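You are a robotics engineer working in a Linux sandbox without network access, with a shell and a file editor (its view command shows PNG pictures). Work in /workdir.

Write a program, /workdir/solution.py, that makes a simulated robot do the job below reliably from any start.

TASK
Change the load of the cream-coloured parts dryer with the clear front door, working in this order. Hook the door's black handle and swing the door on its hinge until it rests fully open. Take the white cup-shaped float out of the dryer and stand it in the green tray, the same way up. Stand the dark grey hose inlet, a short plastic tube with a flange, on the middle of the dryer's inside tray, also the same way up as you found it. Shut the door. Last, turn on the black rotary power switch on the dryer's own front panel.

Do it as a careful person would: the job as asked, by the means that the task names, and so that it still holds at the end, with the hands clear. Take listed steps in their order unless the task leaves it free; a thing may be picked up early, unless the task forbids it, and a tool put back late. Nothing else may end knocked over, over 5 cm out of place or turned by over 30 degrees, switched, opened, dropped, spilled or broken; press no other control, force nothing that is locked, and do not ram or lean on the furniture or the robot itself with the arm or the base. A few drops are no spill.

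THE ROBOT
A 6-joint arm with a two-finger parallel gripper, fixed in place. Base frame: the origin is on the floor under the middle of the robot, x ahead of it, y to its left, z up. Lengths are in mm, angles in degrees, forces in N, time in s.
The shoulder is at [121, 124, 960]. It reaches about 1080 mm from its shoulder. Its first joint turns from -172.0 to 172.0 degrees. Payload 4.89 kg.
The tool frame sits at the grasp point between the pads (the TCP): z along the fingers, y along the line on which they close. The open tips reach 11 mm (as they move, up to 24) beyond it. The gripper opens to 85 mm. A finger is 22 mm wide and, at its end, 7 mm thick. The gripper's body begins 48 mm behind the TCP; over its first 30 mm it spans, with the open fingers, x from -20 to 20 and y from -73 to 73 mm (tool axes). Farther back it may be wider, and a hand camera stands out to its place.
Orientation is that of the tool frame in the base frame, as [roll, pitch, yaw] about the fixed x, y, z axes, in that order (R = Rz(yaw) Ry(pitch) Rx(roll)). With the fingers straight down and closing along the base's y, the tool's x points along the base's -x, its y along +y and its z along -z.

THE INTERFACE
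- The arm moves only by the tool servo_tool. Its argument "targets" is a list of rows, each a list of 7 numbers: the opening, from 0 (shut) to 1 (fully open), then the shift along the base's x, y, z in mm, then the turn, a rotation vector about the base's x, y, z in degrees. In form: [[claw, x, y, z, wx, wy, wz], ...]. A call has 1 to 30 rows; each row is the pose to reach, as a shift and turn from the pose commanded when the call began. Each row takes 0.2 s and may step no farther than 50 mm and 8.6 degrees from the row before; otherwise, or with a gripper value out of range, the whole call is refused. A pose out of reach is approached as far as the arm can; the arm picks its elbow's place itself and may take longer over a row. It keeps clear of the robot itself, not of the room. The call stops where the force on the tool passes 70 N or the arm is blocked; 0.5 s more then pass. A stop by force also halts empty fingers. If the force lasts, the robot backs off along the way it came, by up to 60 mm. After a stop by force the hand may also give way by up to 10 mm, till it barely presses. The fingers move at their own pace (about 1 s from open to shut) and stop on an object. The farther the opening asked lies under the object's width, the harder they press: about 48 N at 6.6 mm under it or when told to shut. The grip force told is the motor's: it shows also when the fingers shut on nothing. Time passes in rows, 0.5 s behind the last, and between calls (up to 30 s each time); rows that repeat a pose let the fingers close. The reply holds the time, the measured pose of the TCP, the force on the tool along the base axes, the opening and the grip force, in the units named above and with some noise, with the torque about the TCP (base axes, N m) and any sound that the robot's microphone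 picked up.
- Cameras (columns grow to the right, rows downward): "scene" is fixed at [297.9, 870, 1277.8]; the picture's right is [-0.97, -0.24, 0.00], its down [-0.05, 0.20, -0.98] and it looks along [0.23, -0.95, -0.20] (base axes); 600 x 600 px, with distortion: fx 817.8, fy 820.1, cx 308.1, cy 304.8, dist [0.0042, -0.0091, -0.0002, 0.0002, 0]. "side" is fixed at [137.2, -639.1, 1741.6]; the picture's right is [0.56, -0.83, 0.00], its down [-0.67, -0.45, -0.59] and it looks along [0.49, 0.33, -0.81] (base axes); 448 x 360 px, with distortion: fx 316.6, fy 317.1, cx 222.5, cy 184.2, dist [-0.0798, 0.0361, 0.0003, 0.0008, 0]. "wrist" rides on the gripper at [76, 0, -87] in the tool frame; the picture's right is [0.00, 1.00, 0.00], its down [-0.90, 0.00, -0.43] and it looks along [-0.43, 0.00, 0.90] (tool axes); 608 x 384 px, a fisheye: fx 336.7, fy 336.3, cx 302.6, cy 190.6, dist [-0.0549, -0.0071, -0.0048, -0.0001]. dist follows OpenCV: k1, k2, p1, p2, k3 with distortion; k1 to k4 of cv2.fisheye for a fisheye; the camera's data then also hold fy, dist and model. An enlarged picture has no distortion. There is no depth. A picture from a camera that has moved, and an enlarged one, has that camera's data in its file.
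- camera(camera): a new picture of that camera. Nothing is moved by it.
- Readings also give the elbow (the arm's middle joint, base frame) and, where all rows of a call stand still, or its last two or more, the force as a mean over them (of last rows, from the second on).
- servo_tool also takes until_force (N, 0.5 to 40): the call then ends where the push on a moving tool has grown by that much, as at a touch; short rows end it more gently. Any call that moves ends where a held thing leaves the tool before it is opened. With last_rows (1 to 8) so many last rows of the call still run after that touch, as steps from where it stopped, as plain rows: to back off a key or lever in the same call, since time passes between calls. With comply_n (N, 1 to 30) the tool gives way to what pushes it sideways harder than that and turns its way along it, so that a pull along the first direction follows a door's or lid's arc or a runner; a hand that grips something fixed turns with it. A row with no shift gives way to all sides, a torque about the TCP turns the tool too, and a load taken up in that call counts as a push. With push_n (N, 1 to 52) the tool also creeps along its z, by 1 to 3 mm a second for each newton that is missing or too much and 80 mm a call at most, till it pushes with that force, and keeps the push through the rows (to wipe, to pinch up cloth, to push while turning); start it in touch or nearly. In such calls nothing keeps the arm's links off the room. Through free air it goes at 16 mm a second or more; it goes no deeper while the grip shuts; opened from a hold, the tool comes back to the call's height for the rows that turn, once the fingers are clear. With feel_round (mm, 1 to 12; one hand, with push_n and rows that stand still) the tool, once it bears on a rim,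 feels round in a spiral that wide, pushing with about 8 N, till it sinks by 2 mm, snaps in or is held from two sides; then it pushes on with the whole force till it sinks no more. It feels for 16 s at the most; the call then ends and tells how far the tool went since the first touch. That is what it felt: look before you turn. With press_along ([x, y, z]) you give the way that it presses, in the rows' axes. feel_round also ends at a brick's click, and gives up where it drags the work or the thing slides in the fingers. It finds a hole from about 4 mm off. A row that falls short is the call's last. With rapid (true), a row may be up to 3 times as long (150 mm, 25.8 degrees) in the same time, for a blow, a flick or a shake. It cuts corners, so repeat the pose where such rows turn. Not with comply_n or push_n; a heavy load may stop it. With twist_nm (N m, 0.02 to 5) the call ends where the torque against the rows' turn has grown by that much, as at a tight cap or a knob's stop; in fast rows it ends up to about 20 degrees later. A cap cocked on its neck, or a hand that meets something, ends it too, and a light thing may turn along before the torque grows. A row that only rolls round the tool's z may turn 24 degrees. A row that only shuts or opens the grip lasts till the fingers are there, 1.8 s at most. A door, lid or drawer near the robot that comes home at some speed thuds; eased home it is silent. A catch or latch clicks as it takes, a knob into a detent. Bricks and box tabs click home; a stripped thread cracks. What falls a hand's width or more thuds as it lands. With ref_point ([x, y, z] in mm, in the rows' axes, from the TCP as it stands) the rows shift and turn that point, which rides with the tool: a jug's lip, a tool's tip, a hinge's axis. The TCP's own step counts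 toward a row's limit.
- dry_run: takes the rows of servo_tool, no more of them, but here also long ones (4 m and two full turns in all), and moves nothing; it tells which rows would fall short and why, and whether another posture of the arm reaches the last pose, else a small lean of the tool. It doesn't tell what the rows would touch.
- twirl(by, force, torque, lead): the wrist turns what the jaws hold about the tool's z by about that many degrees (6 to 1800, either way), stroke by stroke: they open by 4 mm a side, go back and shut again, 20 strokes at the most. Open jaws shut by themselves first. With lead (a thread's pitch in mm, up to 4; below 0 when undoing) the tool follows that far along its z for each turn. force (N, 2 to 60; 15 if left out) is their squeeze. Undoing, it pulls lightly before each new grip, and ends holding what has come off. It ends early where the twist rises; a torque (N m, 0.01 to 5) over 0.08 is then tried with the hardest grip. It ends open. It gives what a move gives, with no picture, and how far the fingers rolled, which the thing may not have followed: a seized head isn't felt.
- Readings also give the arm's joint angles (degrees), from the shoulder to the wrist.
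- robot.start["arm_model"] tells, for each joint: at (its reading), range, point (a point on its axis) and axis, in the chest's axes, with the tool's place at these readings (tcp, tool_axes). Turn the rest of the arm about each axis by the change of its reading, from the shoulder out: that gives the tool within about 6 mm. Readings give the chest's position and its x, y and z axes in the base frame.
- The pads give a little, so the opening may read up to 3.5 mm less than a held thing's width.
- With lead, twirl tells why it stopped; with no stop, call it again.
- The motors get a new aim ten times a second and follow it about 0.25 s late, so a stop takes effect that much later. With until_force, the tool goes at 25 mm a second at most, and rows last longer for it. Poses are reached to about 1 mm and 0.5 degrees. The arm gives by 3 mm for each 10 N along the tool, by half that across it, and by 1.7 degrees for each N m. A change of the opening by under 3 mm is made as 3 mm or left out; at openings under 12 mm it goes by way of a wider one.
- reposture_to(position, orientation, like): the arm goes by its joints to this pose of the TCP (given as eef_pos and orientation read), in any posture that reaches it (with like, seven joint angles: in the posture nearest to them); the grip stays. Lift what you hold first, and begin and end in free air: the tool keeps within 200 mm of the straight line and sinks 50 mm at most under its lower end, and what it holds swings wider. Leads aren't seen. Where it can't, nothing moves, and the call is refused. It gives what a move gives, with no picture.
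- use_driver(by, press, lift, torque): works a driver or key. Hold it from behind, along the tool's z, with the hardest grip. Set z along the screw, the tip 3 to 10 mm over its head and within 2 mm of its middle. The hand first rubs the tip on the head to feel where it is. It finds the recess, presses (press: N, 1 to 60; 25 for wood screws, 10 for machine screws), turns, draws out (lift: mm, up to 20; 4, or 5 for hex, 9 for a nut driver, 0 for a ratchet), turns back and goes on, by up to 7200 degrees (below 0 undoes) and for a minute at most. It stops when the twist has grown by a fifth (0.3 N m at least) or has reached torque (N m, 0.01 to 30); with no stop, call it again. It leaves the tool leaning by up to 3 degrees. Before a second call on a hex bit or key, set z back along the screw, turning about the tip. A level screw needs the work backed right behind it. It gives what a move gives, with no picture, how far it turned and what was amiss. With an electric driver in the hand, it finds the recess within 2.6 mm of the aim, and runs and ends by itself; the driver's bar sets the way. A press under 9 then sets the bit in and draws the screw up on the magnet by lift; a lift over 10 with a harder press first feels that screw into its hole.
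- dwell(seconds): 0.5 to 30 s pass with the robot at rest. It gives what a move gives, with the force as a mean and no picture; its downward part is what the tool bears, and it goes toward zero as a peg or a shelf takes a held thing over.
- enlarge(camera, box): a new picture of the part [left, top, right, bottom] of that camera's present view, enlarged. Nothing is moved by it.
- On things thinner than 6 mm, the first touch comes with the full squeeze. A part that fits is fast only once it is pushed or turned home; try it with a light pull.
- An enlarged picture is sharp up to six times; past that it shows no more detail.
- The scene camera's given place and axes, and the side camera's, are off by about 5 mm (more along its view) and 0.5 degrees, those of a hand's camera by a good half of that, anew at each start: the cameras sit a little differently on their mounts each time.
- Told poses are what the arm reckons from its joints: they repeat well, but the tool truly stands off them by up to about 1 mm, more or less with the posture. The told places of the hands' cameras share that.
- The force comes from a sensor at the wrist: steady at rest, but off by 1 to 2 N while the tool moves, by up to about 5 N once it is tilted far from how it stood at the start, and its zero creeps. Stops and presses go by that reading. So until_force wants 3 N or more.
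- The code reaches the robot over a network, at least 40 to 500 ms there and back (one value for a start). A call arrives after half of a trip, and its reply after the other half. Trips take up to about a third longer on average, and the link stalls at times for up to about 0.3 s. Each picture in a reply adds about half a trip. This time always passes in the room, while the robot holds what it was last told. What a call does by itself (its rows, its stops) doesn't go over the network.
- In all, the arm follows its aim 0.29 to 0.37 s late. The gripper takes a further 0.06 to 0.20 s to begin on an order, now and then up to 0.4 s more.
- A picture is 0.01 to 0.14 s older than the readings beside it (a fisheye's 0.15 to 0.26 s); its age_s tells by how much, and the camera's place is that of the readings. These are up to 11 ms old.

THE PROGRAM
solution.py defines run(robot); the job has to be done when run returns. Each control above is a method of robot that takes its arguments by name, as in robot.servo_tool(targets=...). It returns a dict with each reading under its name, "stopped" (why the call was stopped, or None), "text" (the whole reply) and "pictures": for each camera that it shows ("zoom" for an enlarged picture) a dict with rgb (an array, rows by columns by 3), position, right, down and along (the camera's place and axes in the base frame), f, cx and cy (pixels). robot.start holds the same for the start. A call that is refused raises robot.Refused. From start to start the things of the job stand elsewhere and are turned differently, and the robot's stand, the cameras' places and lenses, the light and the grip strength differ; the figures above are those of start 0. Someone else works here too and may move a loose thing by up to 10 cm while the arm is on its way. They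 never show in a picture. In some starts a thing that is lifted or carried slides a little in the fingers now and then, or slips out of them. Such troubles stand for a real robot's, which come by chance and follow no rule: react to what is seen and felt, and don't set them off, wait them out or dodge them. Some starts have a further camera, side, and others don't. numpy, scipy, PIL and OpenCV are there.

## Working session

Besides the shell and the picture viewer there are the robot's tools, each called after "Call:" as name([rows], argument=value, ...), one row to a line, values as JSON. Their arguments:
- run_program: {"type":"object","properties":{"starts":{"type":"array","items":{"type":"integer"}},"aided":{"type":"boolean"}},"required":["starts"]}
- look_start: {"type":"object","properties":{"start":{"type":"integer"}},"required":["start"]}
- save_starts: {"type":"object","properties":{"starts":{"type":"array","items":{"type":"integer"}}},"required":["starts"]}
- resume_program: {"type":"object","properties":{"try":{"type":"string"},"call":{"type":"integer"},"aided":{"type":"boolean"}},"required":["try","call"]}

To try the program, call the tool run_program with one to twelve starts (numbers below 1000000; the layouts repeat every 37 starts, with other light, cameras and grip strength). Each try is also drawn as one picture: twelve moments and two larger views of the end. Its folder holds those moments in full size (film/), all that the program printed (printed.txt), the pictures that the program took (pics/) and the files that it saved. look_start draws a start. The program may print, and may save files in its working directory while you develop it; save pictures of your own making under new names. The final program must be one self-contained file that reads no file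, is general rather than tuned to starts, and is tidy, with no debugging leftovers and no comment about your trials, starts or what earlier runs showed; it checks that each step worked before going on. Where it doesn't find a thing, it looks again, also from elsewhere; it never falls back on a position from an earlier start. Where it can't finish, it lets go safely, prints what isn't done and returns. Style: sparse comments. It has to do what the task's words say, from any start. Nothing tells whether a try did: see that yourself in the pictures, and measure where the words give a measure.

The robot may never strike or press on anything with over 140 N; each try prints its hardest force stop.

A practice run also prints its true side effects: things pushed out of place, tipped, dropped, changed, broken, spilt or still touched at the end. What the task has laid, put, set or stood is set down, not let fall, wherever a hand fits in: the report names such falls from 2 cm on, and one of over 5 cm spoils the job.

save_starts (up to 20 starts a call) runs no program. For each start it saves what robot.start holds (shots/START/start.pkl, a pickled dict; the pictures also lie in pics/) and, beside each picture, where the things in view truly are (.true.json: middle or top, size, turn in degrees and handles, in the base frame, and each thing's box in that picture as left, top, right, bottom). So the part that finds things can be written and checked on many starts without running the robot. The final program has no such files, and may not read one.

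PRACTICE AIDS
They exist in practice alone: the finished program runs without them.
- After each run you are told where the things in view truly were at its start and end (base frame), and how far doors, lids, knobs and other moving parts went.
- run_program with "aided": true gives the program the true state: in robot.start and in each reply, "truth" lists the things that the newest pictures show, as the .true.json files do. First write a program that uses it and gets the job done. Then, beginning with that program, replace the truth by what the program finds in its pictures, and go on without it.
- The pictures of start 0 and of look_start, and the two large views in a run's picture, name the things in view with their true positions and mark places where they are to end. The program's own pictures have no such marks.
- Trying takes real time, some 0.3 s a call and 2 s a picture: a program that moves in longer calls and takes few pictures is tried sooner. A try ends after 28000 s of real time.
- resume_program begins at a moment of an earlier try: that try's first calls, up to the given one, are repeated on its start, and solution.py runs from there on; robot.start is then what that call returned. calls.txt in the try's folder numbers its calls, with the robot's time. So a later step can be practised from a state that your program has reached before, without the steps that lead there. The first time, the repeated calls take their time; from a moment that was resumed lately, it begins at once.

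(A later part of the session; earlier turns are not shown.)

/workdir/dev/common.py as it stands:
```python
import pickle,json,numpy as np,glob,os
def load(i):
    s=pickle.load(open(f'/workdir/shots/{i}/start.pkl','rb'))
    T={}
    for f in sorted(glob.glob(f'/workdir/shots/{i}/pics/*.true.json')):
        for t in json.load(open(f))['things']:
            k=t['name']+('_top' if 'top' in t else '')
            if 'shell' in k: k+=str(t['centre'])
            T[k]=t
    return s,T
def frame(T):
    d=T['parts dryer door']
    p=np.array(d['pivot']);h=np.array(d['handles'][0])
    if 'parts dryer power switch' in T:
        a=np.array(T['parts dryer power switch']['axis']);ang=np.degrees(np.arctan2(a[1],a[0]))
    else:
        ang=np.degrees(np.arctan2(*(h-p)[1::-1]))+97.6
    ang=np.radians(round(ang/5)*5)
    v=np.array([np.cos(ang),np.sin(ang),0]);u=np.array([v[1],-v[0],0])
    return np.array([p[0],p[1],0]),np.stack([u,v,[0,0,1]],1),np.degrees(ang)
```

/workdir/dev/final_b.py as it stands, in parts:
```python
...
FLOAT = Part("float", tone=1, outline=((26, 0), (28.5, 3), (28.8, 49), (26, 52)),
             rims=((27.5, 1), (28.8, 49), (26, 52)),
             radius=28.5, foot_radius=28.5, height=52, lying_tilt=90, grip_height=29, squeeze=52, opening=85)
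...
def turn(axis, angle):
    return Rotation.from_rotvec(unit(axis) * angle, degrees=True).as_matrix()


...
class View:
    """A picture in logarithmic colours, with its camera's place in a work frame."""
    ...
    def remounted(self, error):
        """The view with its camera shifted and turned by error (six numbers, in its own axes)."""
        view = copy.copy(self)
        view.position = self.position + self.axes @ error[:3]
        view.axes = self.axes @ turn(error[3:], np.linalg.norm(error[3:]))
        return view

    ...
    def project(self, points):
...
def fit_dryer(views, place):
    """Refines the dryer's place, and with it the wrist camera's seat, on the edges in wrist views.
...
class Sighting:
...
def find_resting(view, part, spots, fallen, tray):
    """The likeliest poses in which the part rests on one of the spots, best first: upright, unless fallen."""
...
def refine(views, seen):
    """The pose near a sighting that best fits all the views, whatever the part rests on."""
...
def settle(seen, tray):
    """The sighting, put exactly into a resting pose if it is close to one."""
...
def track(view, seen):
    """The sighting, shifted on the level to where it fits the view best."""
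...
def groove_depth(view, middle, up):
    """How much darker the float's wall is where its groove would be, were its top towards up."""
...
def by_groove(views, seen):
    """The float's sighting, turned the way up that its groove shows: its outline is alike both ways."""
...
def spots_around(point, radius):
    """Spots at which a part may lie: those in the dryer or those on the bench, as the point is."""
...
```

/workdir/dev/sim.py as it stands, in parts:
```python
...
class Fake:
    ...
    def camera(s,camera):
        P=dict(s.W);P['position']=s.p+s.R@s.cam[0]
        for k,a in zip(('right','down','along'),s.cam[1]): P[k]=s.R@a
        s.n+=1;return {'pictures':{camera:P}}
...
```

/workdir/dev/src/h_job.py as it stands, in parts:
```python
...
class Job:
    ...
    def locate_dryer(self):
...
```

View /workdir/dev/chk4a.jpg

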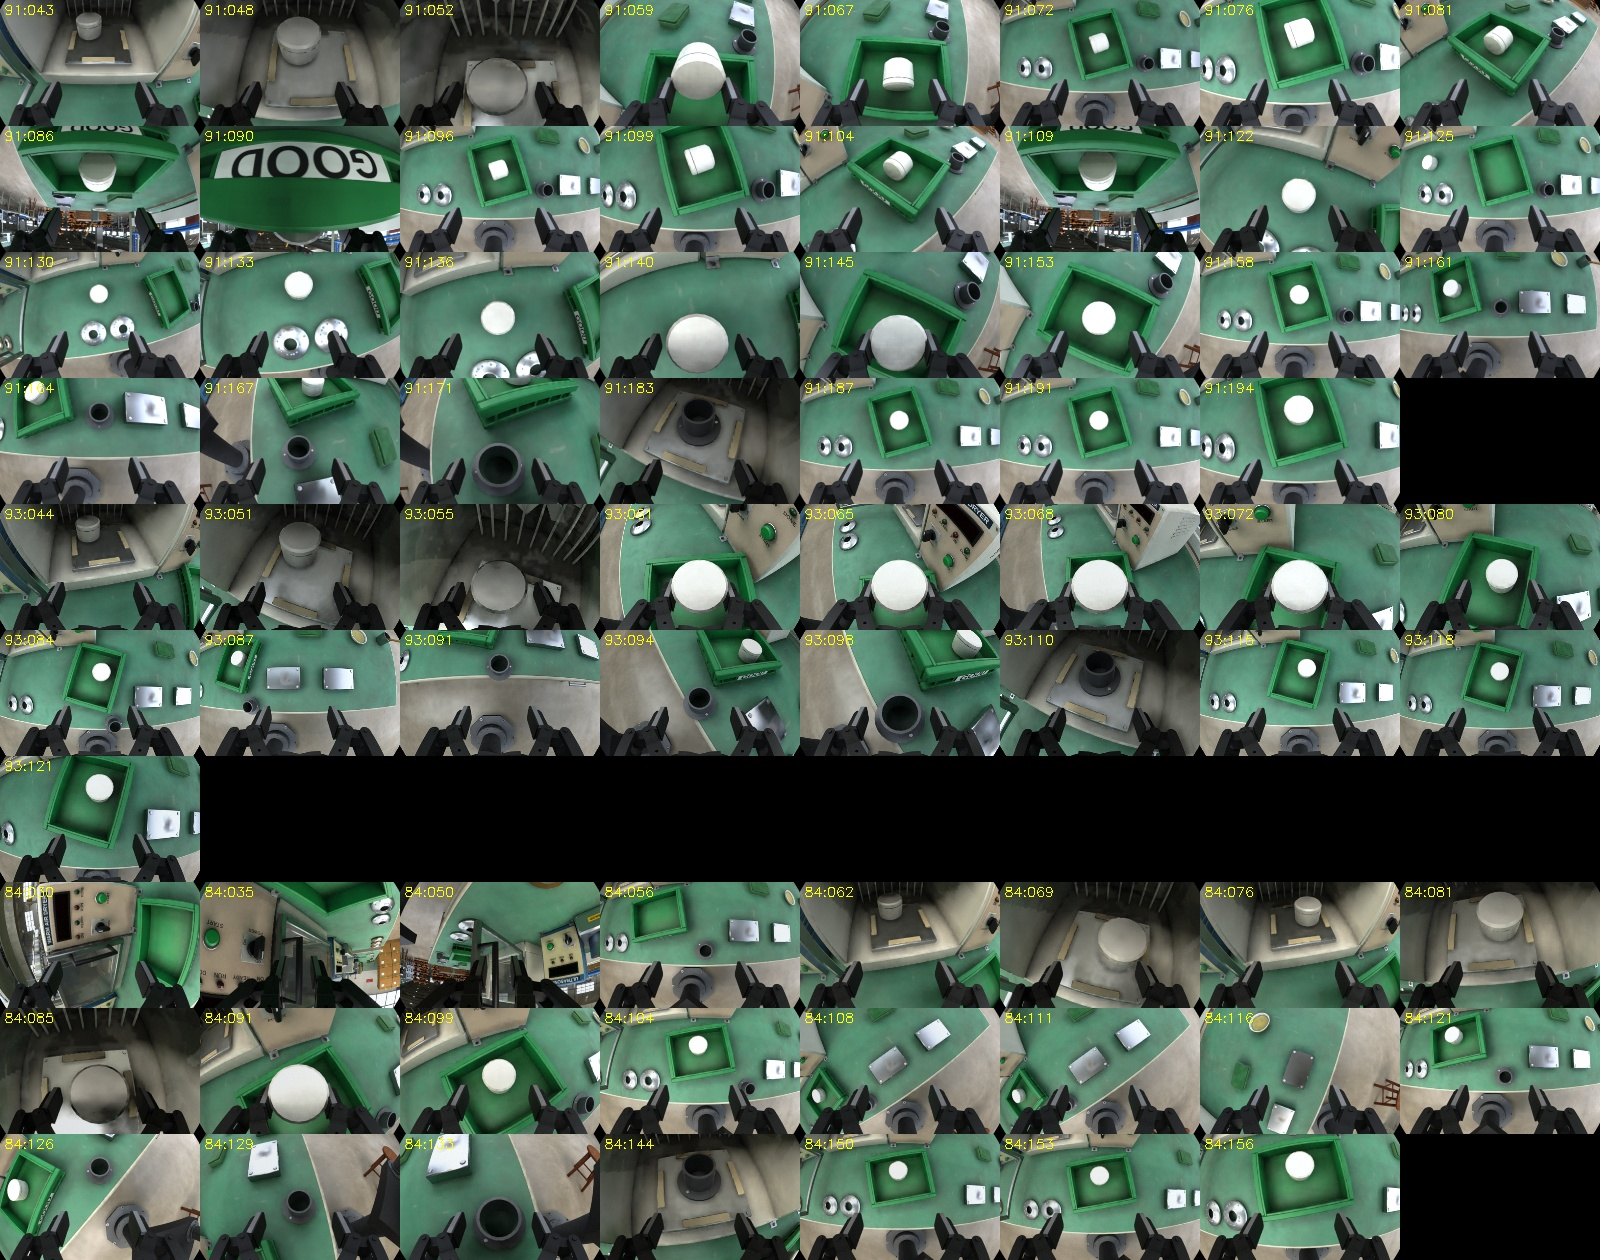

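View /workdir/dev/chk4b.jpg

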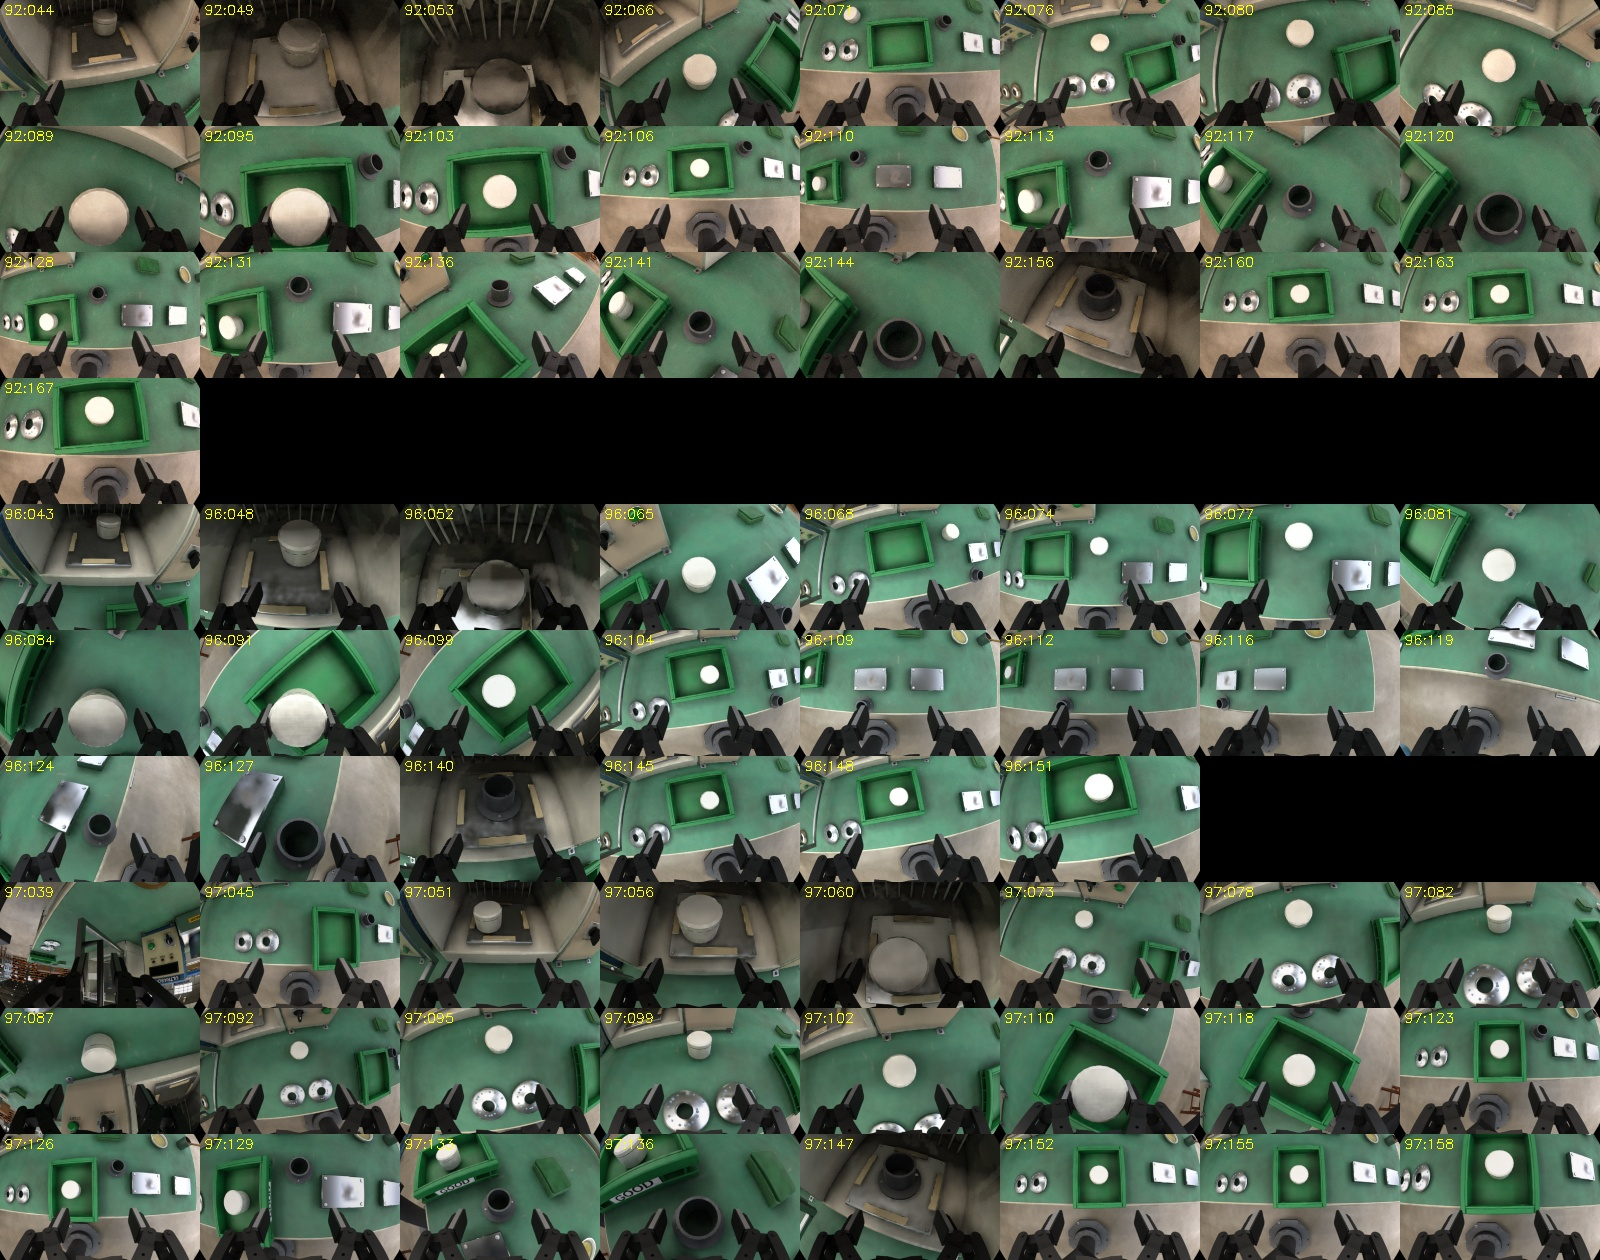

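```bash
cd /workdir; for s in 91 97; do grep camera runs/028_start$s/calls.txt | tail -4 | tr '\n' ';'; echo; done; cat > solution.py <<'E'
def run(robot):
    for r in (robot.start, robot.camera(camera="wrist")):
        for t in r.get("truth") or []:
            if "float" in t["name"]:
                print(t)
E
cat dev/src/f_things.py | sed -n '/^class Sighting/,$p'
```

```text
162 364.1 s camera;167 377.0 s camera;183 411.3 s camera;194 441.1 s camera;
128 279.5 s camera;133 293.0 s camera;150 328.6 s camera;161 358.0 s camera;
class Sighting:
    part: Part
    middle: np.ndarray
    up: np.ndarray
    fit: float = 1.0

    @property
    def tilt(self):
        return float(np.degrees(np.arccos(np.clip(self.up[2], -1, 1))))

    @property
    def stance(self):
        return stance(bearing(self.up), self.tilt)

    @property
    def upright(self):
        return self.tilt < 40

    @property
    def lying(self):
        return 40 <= self.tilt < 145

    def near(self, other):
        return self.fit > 0.3 and np.linalg.norm(self.middle - other.middle) < 7

    @property
    def spheres(self):
        return part_spheres(self.part, self.middle, self.stance)

    @property
    def box(self):
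        return Box(self.spheres[:, :3].min(0) - 3, self.spheres[:, :3].max(0) + (3, 3, 5))


def in_dryer(point):
    return 0 < point[0] < 280 and point[1] > 0 and point[2] > 855


def depth_in_tray(points, tray):
    """How far the points lie inside the tray's walls."""
    return (TRAY_INNER - np.abs((points - (*tray[:2], 0)) @ turn(Z, tray[2]))[..., :2]).min(-1)


def floor_under(points, tray):
    x, y = points[..., 0], points[..., 1]
    return np.select([np.abs(points - SHELF)[..., :2].max(-1) < 68, (x > 0) & (x < 280) & (y > PANEL_Y),
                      depth_in_tray(points, tray) > 0], [SHELF[2], DRYER_FLOOR, TRAY_FLOOR], BENCH_Z)


def sharpness(view, point, size):
    """The blur, in pixels, that matches a size at the point."""
    return float(np.clip(np.round(2 * size * view.scale(point)) / 2, 1.0, 5.0))


def likeness(view, part, middles, ups, size):
    """The fit of the part's edges, blurred to a size, less penalties for a wall that is green or of the wrong tone."""
    side = unit(np.cross(ups, view.position - middles))
    ring = np.stack([side, -side, np.cross(ups, side), -np.cross(ups, side)], 1)
    wall = [middles[:, None] + radius * ring + height * ups[:, None]
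            for radius, height in ((part.foot_radius - 6, 3 - part.height / 2), (part.radius - 2, 0))]
    pixels = view.project(np.concatenate(wall, 1))
    green, tone = (np.nan_to_num(lookup(image, pixels)) for image in (view.green, view.tone))
    return (part_fit(view, part, middles, ups, sharpness(view, middles.mean(0), size))
            - 0.5 * np.clip((green - 0.1) / 0.1, 0, 1).mean(1)
            - np.clip(-part.tone * (np.median(tone, 1) + 0.1), 0, 0.3))


def find_resting(view, part, spots, fallen, tray):
    """The likeliest poses in which the part rests on one of the spots, best first: upright, unless fallen."""
    def poses(rows, tilt):
        ups = Rotation.from_euler("z", rows[:, 2:], degrees=True).apply(stance(0, tilt)[:, 2])
        return np.c_[rows[:, :2], floor_under(rows, tray) + part.rise(tilt)], ups

    def fit(rows, tilt, size):
        return np.concatenate([likeness(view, part, *poses(rows[i:i + 2000], tilt), size)
                               for i in range(0, len(rows), 2000)])

    plain = blur(np.float32(blur(view.green, 1.5) < 0.14), 12 * view.scale(spots.mean(0)))
    spots, found = spots[view.sample(poses(spots, 0)[0], plain + view.veil) > 0.25], []
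    if not len(spots):
        return found
    for tilt in (0, part.lying_tilt, 180) if fallen else (0,):
        yaws, stride = (range(0, 360, 15), 3) if tilt % 180 else ([0], 1)
        rows = np.array([(x, y, yaw) for x, y, _ in spots[::stride] for yaw in yaws])
        scores = fit(rows, tilt, 2.5)
        for _ in range(8 if tilt % 180 else 4):
            row = rows[scores.argmax()]
            scores[np.linalg.norm((rows - row) * (1, 1, 0.3), axis=1) < 10] = -1
            for size in (2.0, 0.8):
                steps = size, size, 3 * size * (len(yaws) > 1)
                score, row = polish(lambda rows: fit(rows, tilt, size), row, steps, 2)
            found.append(Sighting(part, *np.ravel(poses(row[None], tilt)).reshape(2, 3), score))
    return sorted((seen for seen in found if seen.middle[1] > BENCH_EDGE + 5), key=lambda seen: -seen.fit)


def refine(views, seen):
    """The pose near a sighting that best fits all the views, whatever the part rests on."""
    def poses(rows):
        return rows[:, :3] @ sight.T + seen.middle, unit(np.c_[rows[:, 3:], np.ones(len(rows))] @ seen.stance.T)

    sight, row = views[0].axes, np.zeros(5)
    for size in (4.0, 2.0, 0.8):
        score, row = polish(lambda rows: np.mean([likeness(view, seen.part, *poses(rows), size) for view in views], 0),
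                            row, size * np.array([1, 1, 2, 0.04, 0.04]), 2)
    return Sighting(seen.part, *np.ravel(poses(row[None])).reshape(2, 3), score)


def settle(seen, tray):
    """The sighting, put exactly into a resting pose if it is close to one."""
    tilt = min((0, seen.part.lying_tilt, 180), key=lambda tilt: abs(tilt - seen.tilt))
    height = floor_under(seen.middle, tray) + seen.part.rise(tilt)
    if abs(tilt - seen.tilt) > 14 or seen.middle[2] - height > 6:
        return seen
    return Sighting(seen.part, np.r_[seen.middle[:2], height], stance(bearing(seen.up), tilt)[:, 2], seen.fit)


def track(view, seen):
    """The sighting, shifted on the level to where it fits the view best."""
    def fit(middles, size):
        return likeness(view, seen.part, middles, np.tile(seen.up, (len(middles), 1)), size)

    around = seen.middle + np.mgrid[-36:37:3, -36:37:3, 0:1].reshape(3, -1).T
    found = [polish(lambda middles: fit(middles, 0.8), start, (1.5, 1.5, 0))
             for start in (seen.middle, around[fit(around, 1.5).argmax()])]
    score, middle = max(found, key=lambda f: f[0])
    return Sighting(seen.part, middle, seen.up, score)


def groove_depth(view, middle, up):
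    """How much darker the float's wall is where its groove would be, were its top towards up."""
    toward = unit(np.cross(np.cross(up, view.position - middle), up))
    ring = middle + FLOAT.radius * np.array([turn(up, a) @ toward for a in range(-50, 51, 4)])
    points = ring + (GROOVE - FLOAT.height / 2 + np.arange(-6, 6.1, 0.5))[:, None, None] * up
    wall = view.sample(points, view.soft(view.grey, 0.7))
    wall[:, (view.sample(points, blur(view.green, 1.0)) > 0.2).any(0)] = np.nan
    return mean_seen(np.minimum(wall[:-10], wall[10:]) - wall[5:-5]).max()


def by_groove(views, seen):
    """The float's sighting, turned the way up that its groove shows: its outline is alike both ways."""
    up = seen.up if seen.up[2] > 0 else -seen.up
    high, low = (max(groove_depth(view, seen.middle, end) for view in views) for end in (up, -up))
    if not seen.lying:
        low = max(low, 0.03)  # the lower end may be hidden
    return Sighting(FLOAT, seen.middle, up if high > low else -up, seen.fit)


def spots_around(point, radius):
    """Spots at which a part may lie: those in the dryer or those on the bench, as the point is."""
    spots = bench_grid(point[2]).reshape(-1, 3)
    x, y, _ = spots.T
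    if in_dryer(point):
        possible = (x > 35) & (x < 245) & (y > 5) & (y < 225)
    else:
        possible = (y > BENCH_EDGE) & ((y < 0) | (x > 465))
    return spots[possible & (np.linalg.norm(spots - point, axis=1) < radius)]


def lamp_lit(view):
    """Whether the panel's first lamp outshines the panel around it."""
    lamp = np.array([LAMPS[0][0], PANEL_Y - 2, LAMPS[0][1]])
    middle, *around = view.sample(lamp + 15 * np.array([0 * X, X, -X]), view.soft(view.grey, 1.5))
    return middle > np.mean(around)
```

Call:
resume_program(try="028_start91", call=162, aided=true)

```text
start 91: the program ran to its end; ended at 364 s after 1 calls; force stops 0; side effects: none; picture: runs/029_start91/film.png
truly, at the start (base frame, mm): parts dryer door middle [789.0, -300.0, 968.0], turned to 0.0 degrees (shut 0.0, open 110.0); unwelded float middle [892.0, -366.0, 888.0], turned -134.0 degrees; washing bench good tray top [410.0, -478.0, 808.0], turned 151.0 degrees; hose inlet middle [242.0, -550.0, 821.0], turned 135.0 degrees; parts dryer tray top [863.0, -368.0, 862.0], turned -135.0 degrees; parts dryer power switch middle [658.0, -425.0, 936.0], turned to 0.0 degrees (shut 0.0, open 90.0); parts dryer start button middle [608.0, -482.0, 936.0], slid to -0.0 (shut 0.0, open 4.0); wet washed fan shell middle [503.0, -261.0, 809.0], turned -133.0 degrees; wet washed fan shell middle [576.0, -187.0, 809.0], turned -133.0 degrees; washing bench good tray middle [410.0, -478.0, 825.0], turned 151.0 degrees
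truly, at the end (base frame, mm): parts dryer door middle [820.0, -65.0, 968.0], turned to 109.8 degrees (shut 0.0, open 110.0); unwelded float middle [409.0, -478.0, 834.0], turned 40.0 degrees; washing bench good tray top [410.0, -478.0, 808.0], turned 151.0 degrees; hose inlet middle [864.0, -368.0, 883.0], turned 73.0 degrees; parts dryer tray top [863.0, -368.0, 862.0], turned -135.0 degrees; parts dryer power switch middle [658.0, -425.0, 936.0], turned to 0.0 degrees (shut 0.0, open 90.0); washing bench good tray middle [410.0, -478.0, 825.0], turned 151.0 degrees; wet washed fan shell middle [503.0, -261.0, 809.0], turned -133.0 degrees; parts dryer start button middle [608.0, -482.0, 936.0], slid to -0.0 (shut 0.0, open 4.0); dirty mould backing plate middle [171.0, -649.0, 813.0], turned -135.0 degrees; sponge middle [375.0, -728.0, 816.0]; wet washed fan shell middle [576.0, -187.0, 809.0], turned -133.0 degrees; washing bench right drawer middle [203.0, -726.0, 672.0], slid to 0.0 (shut 0.0, open 360.0)
truly, parts that move: parts dryer door turns from 0 (shut) to 110 (open) degrees: 0 at the start, 0 to 110 on the way, 109.8 at the end; parts dryer power switch turns from 0 (shut) to 90 (open) degrees: 0 at the start, 0 to 0 on the way, 0 at the end; parts dryer start button slides from 0 (shut) to 4 (open) mm: -0 at the start, -0 to -0 on the way, -0 at the end; parts dryer fan turns from 0 (shut) to 360 (open) degrees: 0 at the start, 0 to 0 on the way, 0 at the end; ultrasonic bath start button slides from 0 (shut) to 4 (open) mm: -0 at the start, -0 to -0 on the way, -0 at the end; ultrasonic bath power switch turns from 0 (shut) to 90 (open) degrees: -0 at the start, -0 to -0 on the way, -0 at the end; washing bench left drawer slides from 0 (shut)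 to 360 (open) mm: 0 at the start, 0 to 0 on the way, 0 at the end; washing bench right drawer slides from 0 (shut) to 360 (open) mm: 0 at the start, 0 to 0 on the way, 0 at the end
{'name': 'unwelded float', 'centre': [409.0, -478.0, 834.0], 'size': [58.0, 58.0, 52.0], 'yaw': 40.0, 'tilt': 0, 'foot_top_z': [808.0, 860.0]}
{'name': 'unwelded float', 'centre': [409.0, -478.0, 834.0], 'size': [58.0, 58.0, 52.0], 'yaw': 40.0, 'tilt': 0, 'foot_top_z': [808.0, 860.0]}
```

Call:
resume_program(try="028_start97", call=128, aided=true)

```text
start 97: the program ran to its end; ended at 280 s after 1 calls; force stops 0; side effects: none; picture: runs/030_start97/film.png
truly, at the start (base frame, mm): parts dryer door middle [789.0, -300.0, 968.0], turned to 0.0 degrees (shut 0.0, open 110.0); unwelded float middle [863.0, -334.0, 888.0], turned 109.0 degrees; washing bench good tray top [305.0, -477.0, 808.0], turned -44.0 degrees; hose inlet middle [255.0, -642.0, 821.0], turned 132.0 degrees; parts dryer tray top [863.0, -368.0, 862.0], turned -135.0 degrees; parts dryer power switch middle [658.0, -425.0, 936.0], turned to 0.0 degrees (shut 0.0, open 90.0); parts dryer start button middle [608.0, -482.0, 936.0], slid to -0.0 (shut 0.0, open 4.0); wet washed fan shell middle [544.0, -220.0, 809.0], turned -133.0 degrees; wet washed fan shell middle [470.0, -293.0, 809.0], turned -133.0 degrees
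truly, at the end (base frame, mm): parts dryer door middle [820.0, -65.0, 967.0], turned to 110.0 degrees (shut 0.0, open 110.0); unwelded float middle [306.0, -476.0, 834.0], turned 60.0 degrees; washing bench good tray top [305.0, -477.0, 808.0], turned -44.0 degrees; hose inlet middle [862.0, -367.0, 883.0], turned 79.0 degrees; parts dryer power switch middle [658.0, -425.0, 936.0], turned to 0.0 degrees (shut 0.0, open 90.0); washing bench good tray middle [305.0, -477.0, 825.0], turned -44.0 degrees; wet washed fan shell middle [470.0, -293.0, 809.0], turned -133.0 degrees; dirty mould backing plate middle [139.0, -682.0, 813.0], turned -135.0 degrees; sponge middle [375.0, -728.0, 816.0]; parts dryer start button middle [608.0, -482.0, 936.0], slid to -0.0 (shut 0.0, open 4.0); wet washed fan shell middle [544.0, -220.0, 809.0], turned -133.0 degrees; washing bench right drawer middle [203.0, -726.0, 672.0], slid to 0.0 (shut 0.0, open 360.0)
truly, parts that move: parts dryer door turns from 0 (shut) to 110 (open) degrees: 0 at the start, 0 to 110 on the way, 110 at the end; parts dryer power switch turns from 0 (shut) to 90 (open) degrees: 0 at the start, 0 to 0 on the way, 0 at the end; parts dryer start button slides from 0 (shut) to 4 (open) mm: -0 at the start, -0 to -0 on the way, -0 at the end; ultrasonic bath start button slides from 0 (shut) to 4 (open) mm: -0 at the start, -0 to -0 on the way, -0 at the end; ultrasonic bath power switch turns from 0 (shut) to 90 (open) degrees: -0 at the start, -0 to -0 on the way, -0 at the end; washing bench left drawer slides from 0 (shut) to 360 (open) mm: 0 at the start, 0 to 0 on the way, 0 at the end; washing bench right drawer slides from 0 (shut) to 360 (open) mm: 0 at the start, 0 to 0 on the way, 0 at the end
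{'name': 'unwelded float', 'centre': [306.0, -476.0, 834.0], 'size': [58.0, 58.0, 52.0], 'yaw': 60.0, 'tilt': 0, 'foot_top_z': [808.0, 860.0]}
{'name': 'unwelded float', 'centre': [306.0, -476.0, 834.0], 'size': [58.0, 58.0, 52.0], 'yaw': 60.0, 'tilt': 0, 'foot_top_z': [808.0, 860.0]}
```

```bash
cd /workdir; cp dev/final_b.py solution.py; head -c 700 runs/029*/printed.txt; echo; head -c 700 runs/030*/printed.txt; echo; cat runs/028_start97/pics/082_wrist.json; sed -n 1,40p dev/src/d_view.py
```

```text
{'name': 'unwelded float', 'centre': [409.0, -478.0, 834.0], 'size': [58.0, 58.0, 52.0], 'yaw': 40.0, 'tilt': 0, 'foot_top_z': [808.0, 860.0]}
{'name': 'unwelded float', 'centre': [409.0, -478.0, 834.0], 'size': [58.0, 58.0, 52.0], 'yaw': 40.0, 'tilt': 0, 'foot_top_z': [808.0, 860.0]}

{'name': 'unwelded float', 'centre': [306.0, -476.0, 834.0], 'size': [58.0, 58.0, 52.0], 'yaw': 60.0, 'tilt': 0, 'foot_top_z': [808.0, 860.0]}
{'name': 'unwelded float', 'centre': [306.0, -476.0, 834.0], 'size': [58.0, 58.0, 52.0], 'yaw': 60.0, 'tilt': 0, 'foot_top_z': [808.0, 860.0]}

{"position": [499.2, -202.2, 1010.0], "right": [-0.8135, -0.5817, -0.0022], "down": [-0.48, 0.6735, -0.5622], "along": [0.3285, -0.4563, -0.827], "f": 336.7, "cx": 302.6, "cy": 190.6, "fy": 336.3, "dist": [-0.0549, -0.0071, -0.0048, -0.0001], "model": "fisheye", "age_s": 0.219}# ---------------------------------------------------------------- vision

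class View:
    """A picture in logarithmic colours, with its camera's place in a work frame."""

    def __init__(self, picture, origin=np.zeros(3), axes=np.eye(3)):
        self.image = np.log(np.asarray(picture["rgb"], np.float32) + 16)
        self.grey = self.image.mean(2)
        self.tone = self.grey - np.median(self.grey[:len(self.grey) * 2 // 3])
        self.green = self.image[..., 1] - (self.image[..., 0] + self.image[..., 2]) / 2
        self.veil, self.slopes = np.zeros_like(self.grey), {}
        self.position = (picture["position"] - origin) @ axes
        self.axes = axes.T @ np.stack([picture["right"], picture["down"], picture["along"]], 1)
        self.focal = np.array([picture["f"], picture.get("fy", picture["f"])])
        self.middle = np.array([picture["cx"], picture["cy"]])
        self.fisheye = picture.get("model") == "fisheye"
        self.dist = np.array(picture.get("dist", np.zeros(5)), float)

    def remounted(self, error):
        """The view with its camera shifted and turned by error (six numbers, in its own axes)."""
        view = copy.copy(self)
        view.position = self.position + self.axes @ error[:3]
        view.axes = self.axes @ turn(error[3:], np.linalg.norm(error[3:]))
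        return view

    def shadow(self, spheres):
        """A mask of the part of the picture that the spheres span."""
        corners = (spheres[:, None, :3] + spheres[:, None, 3:] * np.r_[np.eye(3), -np.eye(3)]).reshape(-1, 3)
        pixels, mask = self.project(corners), np.zeros_like(self.grey)
        pixels = pixels[pixels[:, 0] > -999].astype(np.int32)
        return cv2.fillConvexPoly(mask, cv2.convexHull(pixels), 1) if len(pixels) else mask

    def soft(self, image, sigma):
        return blur(image, sigma) + (self.veil if image.ndim == 2 else self.veil[..., None])

    def scale(self, point):
        return self.focal[0] / np.linalg.norm(point - self.position, axis=-1)

    def project(self, points):
        local = (np.asarray(points, float) - self.position) @ self.axes
```

```bash
cd /workdir/dev; cat > t_97.py <<'E'
from common import *
from rect import *
np.set_printoptions(precision=2)
def vw(run,n,lay):
    o,F,_=frame(load(lay)[1]);P={k:np.array(v) if isinstance(v,list) else v for k,v in json.load(open(f'../runs/{run}/pics/{n}_wrist.json')).items()}
    P['rgb']=cv2.imread(f'../runs/{run}/pics/{n}_wrist.png')[:,:,::-1];v=View(P,o,F);v.rgb=P['rgb'];return v
if __name__=='__main__':
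  tray=np.array([720,-200,0.]);T=[]
  for a,b in (('078','082'),('095','099')):
    V=[vw('028_start97',n,23) for n in (a,b)]
    c=V[0].position*[1,1,0]+[0,60,826]
    found=find_resting(V[0],FLOAT,spots_around(c,130),True,tray)
    R=[refine(V,s) for s in found[:10]]
    for s,r in zip(found,R): print(s.middle,round(s.tilt),round(s.fit,2),'->',r.middle,round(r.tilt),round(r.fit,2))
    s=max(R,key=lambda s:s.fit);up=s.up*np.sign(s.up[2])
    print('groove',[[round(float(groove_depth(v,s.middle,e)),3) for v in V] for e in (up,-up)],settle(by_groove(V,s),tray).tilt)
    for v in V:
        x,y=v.project(s.middle).astype(int);T.append(cv2.resize(v.rgb[max(y-60,0):y+60,x-60:x+60,::-1],(360,360),interpolation=cv2.INTER_CUBIC))
  cv2.imwrite('v.jpg',np.hstack(T))
E
python t_97.py
```

```text
[311.6 -71.6 826. ] 180 0.89 -> [311.73 -70.8  827.59] 175 0.94
[311.6 -71.6 826. ] 180 0.89 -> [311.73 -70.8  827.59] 175 0.94
[312.4 -71.4 826. ] 0 0.86 -> [311.05 -70.95 827.59] 9 0.88
[312.4 -71.4 826. ] 0 0.86 -> [311.05 -70.95 827.59] 9 0.88
[309.4 -68.2 828.8] 90 0.55 -> [309.35 -69.58 832.81] 86 0.48
[315.2 -69.4 828.8] 90 0.53 -> [315.03 -69.14 832.  ] 88 0.45
[ 261.6 -201.   826. ] 180 0.53 -> [ 242.03 -220.24  790.49] 156 0.5
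[ 260.  -201.6  828.8] 90 0.53 -> [ 252.81 -204.98  809.6 ] 90 0.46
[314.8 -72.8 828.8] 90 0.5 -> [312.6  -66.77 824.74] 104 0.54
[309.6 -67.2 828.8] 90 0.48 -> [309.48 -68.98 832.41] 87 0.48
groove [[-0.006, 0.096], [-0.006, -0.01]] 0.0
[312.  -71.4 826. ] 180 0.88 -> [311.15 -70.42 827.59] 175 0.94
[312.  -71.4 826. ] 180 0.88 -> [311.15 -70.42 827.59] 175 0.94
[312.4 -71.  826. ] 0 0.86 -> [311.81 -70.87 828.  ] 9 0.89
[309.  -69.8 828.8] 90 0.54 -> [309.48 -68.21 832.38] 87 0.48
[314.8 -69.  828.8] 90 0.54 -> [315.27 -68.63 832.79] 89 0.46
[314.8 -69.  828.8] 90 0.54 -> [315.27 -68.63 832.79] 89 0.46
[ 261.  -199.8  826. ] 180 0.53 -> [ 240.51 -219.82  792.68] 152 0.48
[309.2 -71.4 828.8] 90 0.52 -> [312.44 -66.73 824.74] 104 0.54
[310.  -68.4 828.8] 90 0.49 -> [309.55 -68.68 832.8 ] 87 0.48
[314.6 -70.  828.8] 90 0.49 -> [312.45 -64.82 823.54] 76 0.54
groove [[-0.008, 0.102], [-0.008, -0.007]] 0.0
```

View /workdir/dev/v.jpg

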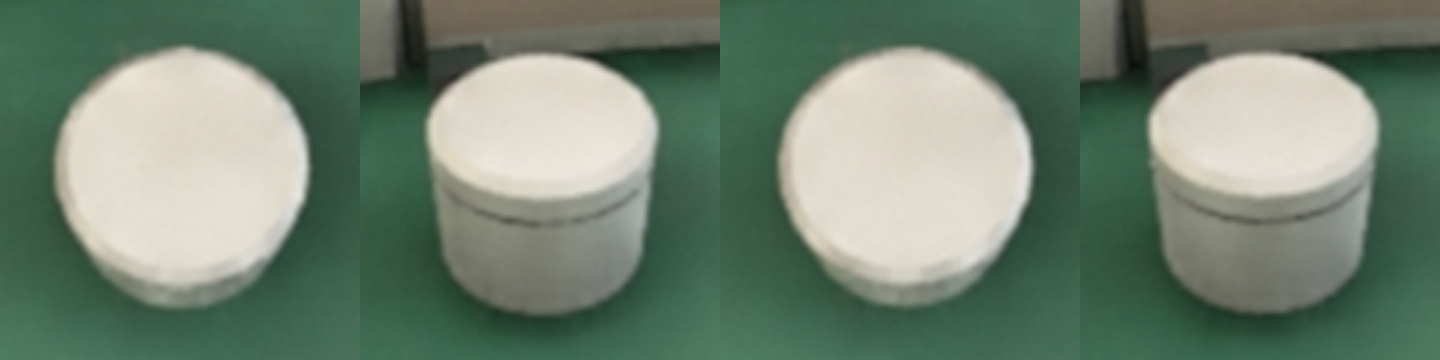

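```bash
cd /workdir/dev; python - <<'E'
from t_97 import *
for n in ('087','102'):
    v=vw('028_start97',n,23);z=v.axes@np.array([0,-.43,.90]);print(n,'tool z',z,'camera',v.position)
    s=track(v,Sighting(FLOAT,np.array([311.5,-71,826]),Z));print('  track',s.middle,round(s.fit,2))
E
cd ..; cmp solution.py dev/final_b.py && cmp solution.py runs/028_start97/solution.py && echo "solution.py = the tested file"; grep -nE "open\(|truth|pickle|import " solution.py
```

```text
087 tool z [ 0.14  0.39 -0.91] camera [ 268.98 -196.86  971.9 ]
  track [311.5  -79.25 826.  ] 0.85
102 tool z [ 0.09  0.49 -0.86] camera [ 309.29  -84.99 1036.1 ]
  track [313.   -71.38 826.  ] 0.93
solution.py = the tested file
6:import copy
7:import itertools
8:from dataclasses import dataclass
10:import cv2
11:import numpy as np
12:from scipy import ndimage, optimize
13:from scipy.spatial.transform import Rotation
```

```bash
cd /workdir/dev; ls ../runs/028_start97/pics/*wrist.png | head -9 | xargs -n1 basename | tr '\n' ' '; cat > t_97b.py <<'E'
from t_97 import *
def P_(run,n):
    P={k:np.array(v) if isinstance(v,list) else v for k,v in json.load(open(f'../runs/{run}/pics/{n}_wrist.json')).items()}
    P['rgb']=cv2.imread(f'../runs/{run}/pics/{n}_wrist.png')[:,:,::-1];return P
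def calibrated(run,lay):
    o,F,_=frame(load(lay)[1]);N=[f.split('/')[-1][:3] for f in sorted(glob.glob(f'../runs/{run}/pics/*wrist.png'))]
    k=next(i for i,n in enumerate(N) if abs(P_(run,n)['right'][2])>0.6);Ps=[P_(run,n) for n in N[k-2:k+1]]
    for m in (1,2,3):
        place,seat,met=fit_dryer([View(p,o,F) for p in Ps[:m]],(0,0,0));o,F=o+F@[*place[:2],0],F@turn(Z,place[2])
    return lambda n:View(P_(run,n),o,F).remounted(seat),seat
if __name__=='__main__':
  get,seat=calibrated('028_start97',23);print('seat',seat);tray=np.array([720,-200,0.])
  for a,b in (('078','082'),('095','099')):
    V=[get(a),get(b)]
    found=find_resting(V[0],FLOAT,spots_around(np.array([311,-71,826]),130),True,tray)
    R=[refine(V,s) for s in found[:4]]
    for s,r in zip(found,R):
        up=r.up*np.sign(r.up[2]);print(s.middle,round(s.tilt),'->',r.middle,up,round(r.tilt),round(r.fit,3),'groove',[[round(float(groove_depth(v,r.middle,e)),3) for v in V] for e in (up,-up)],settle(by_groove(V,r),tray).tilt)
E
python t_97b.py
```

```text
000_wrist.png 004_wrist.png 008_wrist.png 012_wrist.png 015_wrist.png 019_wrist.png 024_wrist.png 039_wrist.png 045_wrist.png seat [-0.29  2.01 -2.16 -0.32  0.24 -0.13]
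[312.  -75.4 826. ] 180 -> [311.88 -71.55 823.94] [-0.01 -0.13  0.99] 172 0.919 groove [[-0.007, 0.072], [-0.005, -0.008]] 0.0
[312.  -75.4 826. ] 180 -> [311.88 -71.55 823.94] [-0.01 -0.13  0.99] 172 0.919 groove [[-0.007, 0.072], [-0.005, -0.008]] 0.0
[312.  -75.4 826. ] 180 -> [311.88 -71.55 823.94] [-0.01 -0.13  0.99] 172 0.919 groove [[-0.007, 0.072], [-0.005, -0.008]] 0.0
[312.  -75.4 826. ] 180 -> [311.88 -71.55 823.94] [-0.01 -0.13  0.99] 172 0.919 groove [[-0.007, 0.072], [-0.005, -0.008]] 0.0
[312.  -75.4 826. ] 180 -> [311.78 -74.34 826.38] [-0.01 -0.09  1.  ] 175 0.942 groove [[-0.004, 0.107], [-0.006, -0.009]] 0.0
[312.  -75.4 826. ] 180 -> [311.78 -74.34 826.38] [-0.01 -0.09  1.  ] 175 0.942 groove [[-0.004, 0.107], [-0.006, -0.009]] 0.0
[312.  -75.4 826. ] 180 -> [311.78 -74.34 826.38] [-0.01 -0.09  1.  ] 175 0.942 groove [[-0.004, 0.107], [-0.006, -0.009]] 0.0
[312.  -75.4 826. ] 180 -> [311.78 -74.34 826.38] [-0.01 -0.09  1.  ] 175 0.942 groove [[-0.004, 0.107], [-0.006, -0.009]] 0.0
```

```bash
cd /workdir/dev; cat > t_97c.py <<'E'
from t_97b import *
import collections
get,seat=calibrated('028_start97',23);tray=np.array([720,-200,0.]);rng=np.random.default_rng(0);C=collections.Counter()
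for a,b in (('078','082'),('095','099')):
  for k in range(25):
    e=rng.normal(size=6)*[.7,.7,.7,.1,.1,.1];V=[get(a).remounted(e),get(b).remounted(e)]
    found=find_resting(V[0],FLOAT,spots_around(np.array([311,-71,826]),130),True,tray)
    r=max((refine(V,s) for s in found[:10]),key=lambda s:s.fit);up=r.up*np.sign(r.up[2]);s=settle(by_groove(V,r),tray);C[round(s.tilt)]+=1
    if s.tilt>1: print(a,r.middle,up,round(r.fit,3),[[round(float(groove_depth(v,r.middle,e)),3) for v in V] for e in (up,-up)],round(s.tilt))
print(C)
E
time python t_97c.py
```

```text
Counter({0: 50})
real	4m3.678s
user	3m58.814s
sys	0m1.911s
```

```bash
cd /workdir/dev; ls ../runs/028_start97/pics/*.png | head -12 | xargs -n1 basename | tr '\n' ' '; cat > t_97d.py <<'E'
from sim import *
np.set_printoptions(precision=2)
def pic(f):
    P={k:np.array(v) if isinstance(v,list) else v for k,v in json.load(open(f[:-3]+'json')).items()};P['rgb']=cv2.imread(f)[:,:,::-1].copy();return P
def replay(run,lay):
    F=sorted(glob.glob(f'../runs/{run}/pics/*.png'));f=Fake(lay,0,'n')
    f.start['pictures']={x.split('_')[-1][:-4]:pic(x) for x in F if '/000_' in x};Q=[x for x in F if '/000_' not in x]
    f.camera=lambda camera:{'pictures':{camera:pic(Q.pop(0))}}
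    job=Job(f);job.locate_dryer();arm=job.arm
    def look(n,w=85):
        Q.insert(0,f'../runs/{run}/pics/{n}_wrist.png');P=pic(Q[0])
        f.R=Rotation.from_matrix(np.stack([P[k] for k in('right','down','along')],1)@np.array(f.cam[1])).as_matrix();f.p=P['position']-f.R@f.cam[0];f.w=w
        return arm.look()
    print('next',Q[0][-14:],'seat',arm.seat,'origin error',(arm.origin-f.o)@f.F)
    return look,f
if __name__=='__main__':
  look,f=replay('028_start97',23)
  for a,b in (('078','082'),('095','099')):
    V=[look(a),look(b)];found=find_resting(V[0],FLOAT,spots_around(np.array([311,-71,826]),130),True,f.tray)
    for s in found[:10]:
        r=refine(V,s);up=r.up*np.sign(r.up[2])
        if r.fit>.6: print(a,s.middle,round(s.tilt),'->',r.middle,up,round(r.fit,3),[[round(float(groove_depth(v,r.middle,e)),3) for v in V] for e in (up,-up)],settle(by_groove(V,r),f.tray).tilt)
E
OMP_NUM_THREADS=1 python t_97d.py; grep -n -A14 "^def polish\|^def mean_seen" src/*.py | cut -d- -f3- | head -40
```

```text
000_scene.png 000_side.png 000_wrist.png 004_wrist.png 008_wrist.png 012_wrist.png 015_wrist.png 019_wrist.png 024_wrist.png 039_wrist.png 045_wrist.png 051_wrist.png next /024_wrist.png seat [-0.31  2.   -2.14 -0.33  0.24 -0.14] origin error [-0.73 -1.43  0.  ]
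078 [312.  -75.4 826. ] 180 -> [312.81 -70.91 823.14] [-0.04 -0.23  0.97] 0.918 [[-0.027, -0.011], [-0.008, -0.006]] 180.0
078 [312.  -75.4 826. ] 180 -> [312.81 -70.91 823.14] [-0.04 -0.23  0.97] 0.918 [[-0.027, -0.011], [-0.008, -0.006]] 180.0
078 [312.  -75.4 826. ] 180 -> [312.81 -70.91 823.14] [-0.04 -0.23  0.97] 0.918 [[-0.027, -0.011], [-0.008, -0.006]] 180.0
078 [312.  -75.4 826. ] 180 -> [312.81 -70.91 823.14] [-0.04 -0.23  0.97] 0.918 [[-0.027, -0.011], [-0.008, -0.006]] 180.0
078 [312.4 -74.8 826. ] 0 -> [312.68 -73.24 824.78] [-0.01 -0.12  0.99] 0.864 [[-0.006, 0.06], [-0.003, -0.009]] 8.537736462515939e-07
078 [312.4 -74.8 826. ] 0 -> [312.68 -73.24 824.78] [-0.01 -0.12  0.99] 0.864 [[-0.006, 0.06], [-0.003, -0.009]] 8.537736462515939e-07
078 [312.4 -74.8 826. ] 0 -> [312.68 -73.24 824.78] [-0.01 -0.12  0.99] 0.864 [[-0.006, 0.06], [-0.003, -0.009]] 8.537736462515939e-07
078 [312.4 -74.8 826. ] 0 -> [312.68 -73.24 824.78] [-0.01 -0.12  0.99] 0.864 [[-0.006, 0.06], [-0.003, -0.009]] 8.537736462515939e-07
095 [312.  -75.4 826. ] 180 -> [311.39 -74.27 826.38] [ 0.01 -0.09  1.  ] 0.942 [[-0.005, 0.102], [-0.007, -0.009]] 0.0
095 [312.  -75.4 826. ] 180 -> [311.39 -74.27 826.38] [ 0.01 -0.09  1.  ] 0.942 [[-0.005, 0.102], [-0.007, -0.009]] 0.0
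095 [312.  -75.4 826. ] 180 -> [311.39 -74.27 826.38] [ 0.01 -0.09  1.  ] 0.942 [[-0.005, 0.102], [-0.007, -0.009]] 0.0
095 [312.  -75.4 826. ] 180 -> [311.39 -74.27 826.38] [ 0.01 -0.09  1.  ] 0.942 [[-0.005, 0.102], [-0.007, -0.009]] 0.0
095 [312.8 -74.8 826. ] 0 -> [312.63 -72.35 825.16] [ 0.   -0.16  0.99] 0.868 [[-0.005, 0.008], [-0.001, -0.008]] 180.0
095 [312.8 -74.8 826. ] 0 -> [312.63 -72.35 825.16] [ 0.   -0.16  0.99] 0.868 [[-0.005, 0.008], [-0.001, -0.008]] 180.0
095 [312.8 -74.8 826. ] 0 -> [312.63 -72.35 825.16] [ 0.   -0.16  0.99] 0.868 [[-0.005, 0.008], [-0.001, -0.008]] 180.0
095 [312.8 -74.8 826. ] 0 -> [312.63 -72.35 825.16] [ 0.   -0.16  0.99] 0.868 [[-0.005, 0.008], [-0.001, -0.008]] 180.0
src/d_view.py:83:def polish(score, start, steps, rounds=3):
    """Climbs from start in ever smaller steps; score rates many rows of values at once."""
    values, steps = np.array(start, float), np.array(steps, float)
    moves = np.array(list(itertools.product(*[(0, -1, 1) if step else (0,) for step in steps])))
    for _ in range(8 * rounds):
        scores = score(values + moves * steps)
        values = values + moves[scores.argmax()] * steps
        if scores.argmax() == 0:
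            steps, rounds = steps / 2, rounds - 1
        if not rounds:
            break
    return scores.max(), values


src/d_view.py:97:def mean_seen(values, least=0.5):
    """Means along the last axis without the NaNs, marked down where too small a share is left."""
    return np.nansum(values, -1) / np.maximum(np.isfinite(values).sum(-1), least * values.shape[-1])


def edge_fit(view, points, tangents, sigma):
    """How well the picture's colours change across, and not along, each edge point: -1 to 1."""
    if sigma not in view.slopes:
        dx, dy = (cv2.Sobel(blur(view.image, sigma), -1, *order, scale=sigma / 8) for order in ((1, 0), (0, 1)))
        xx, xy, yy = (dx * dx).sum(2), (dx * dy).sum(2), (dy * dy).sum(2)
        view.slopes[sigma] = np.dstack([xx - yy, 2 * xy]) / (xx + yy + 0.03 ** 2 + view.veil)[..., None]
    pixels, normals = view.across(points, tangents)
    slopes = lookup(view.slopes[sigma], pixels)
    return slopes[..., 0] * (2 * normals[..., 0] ** 2 - 1) + slopes[..., 1] * 2 * normals.prod(-1)
```

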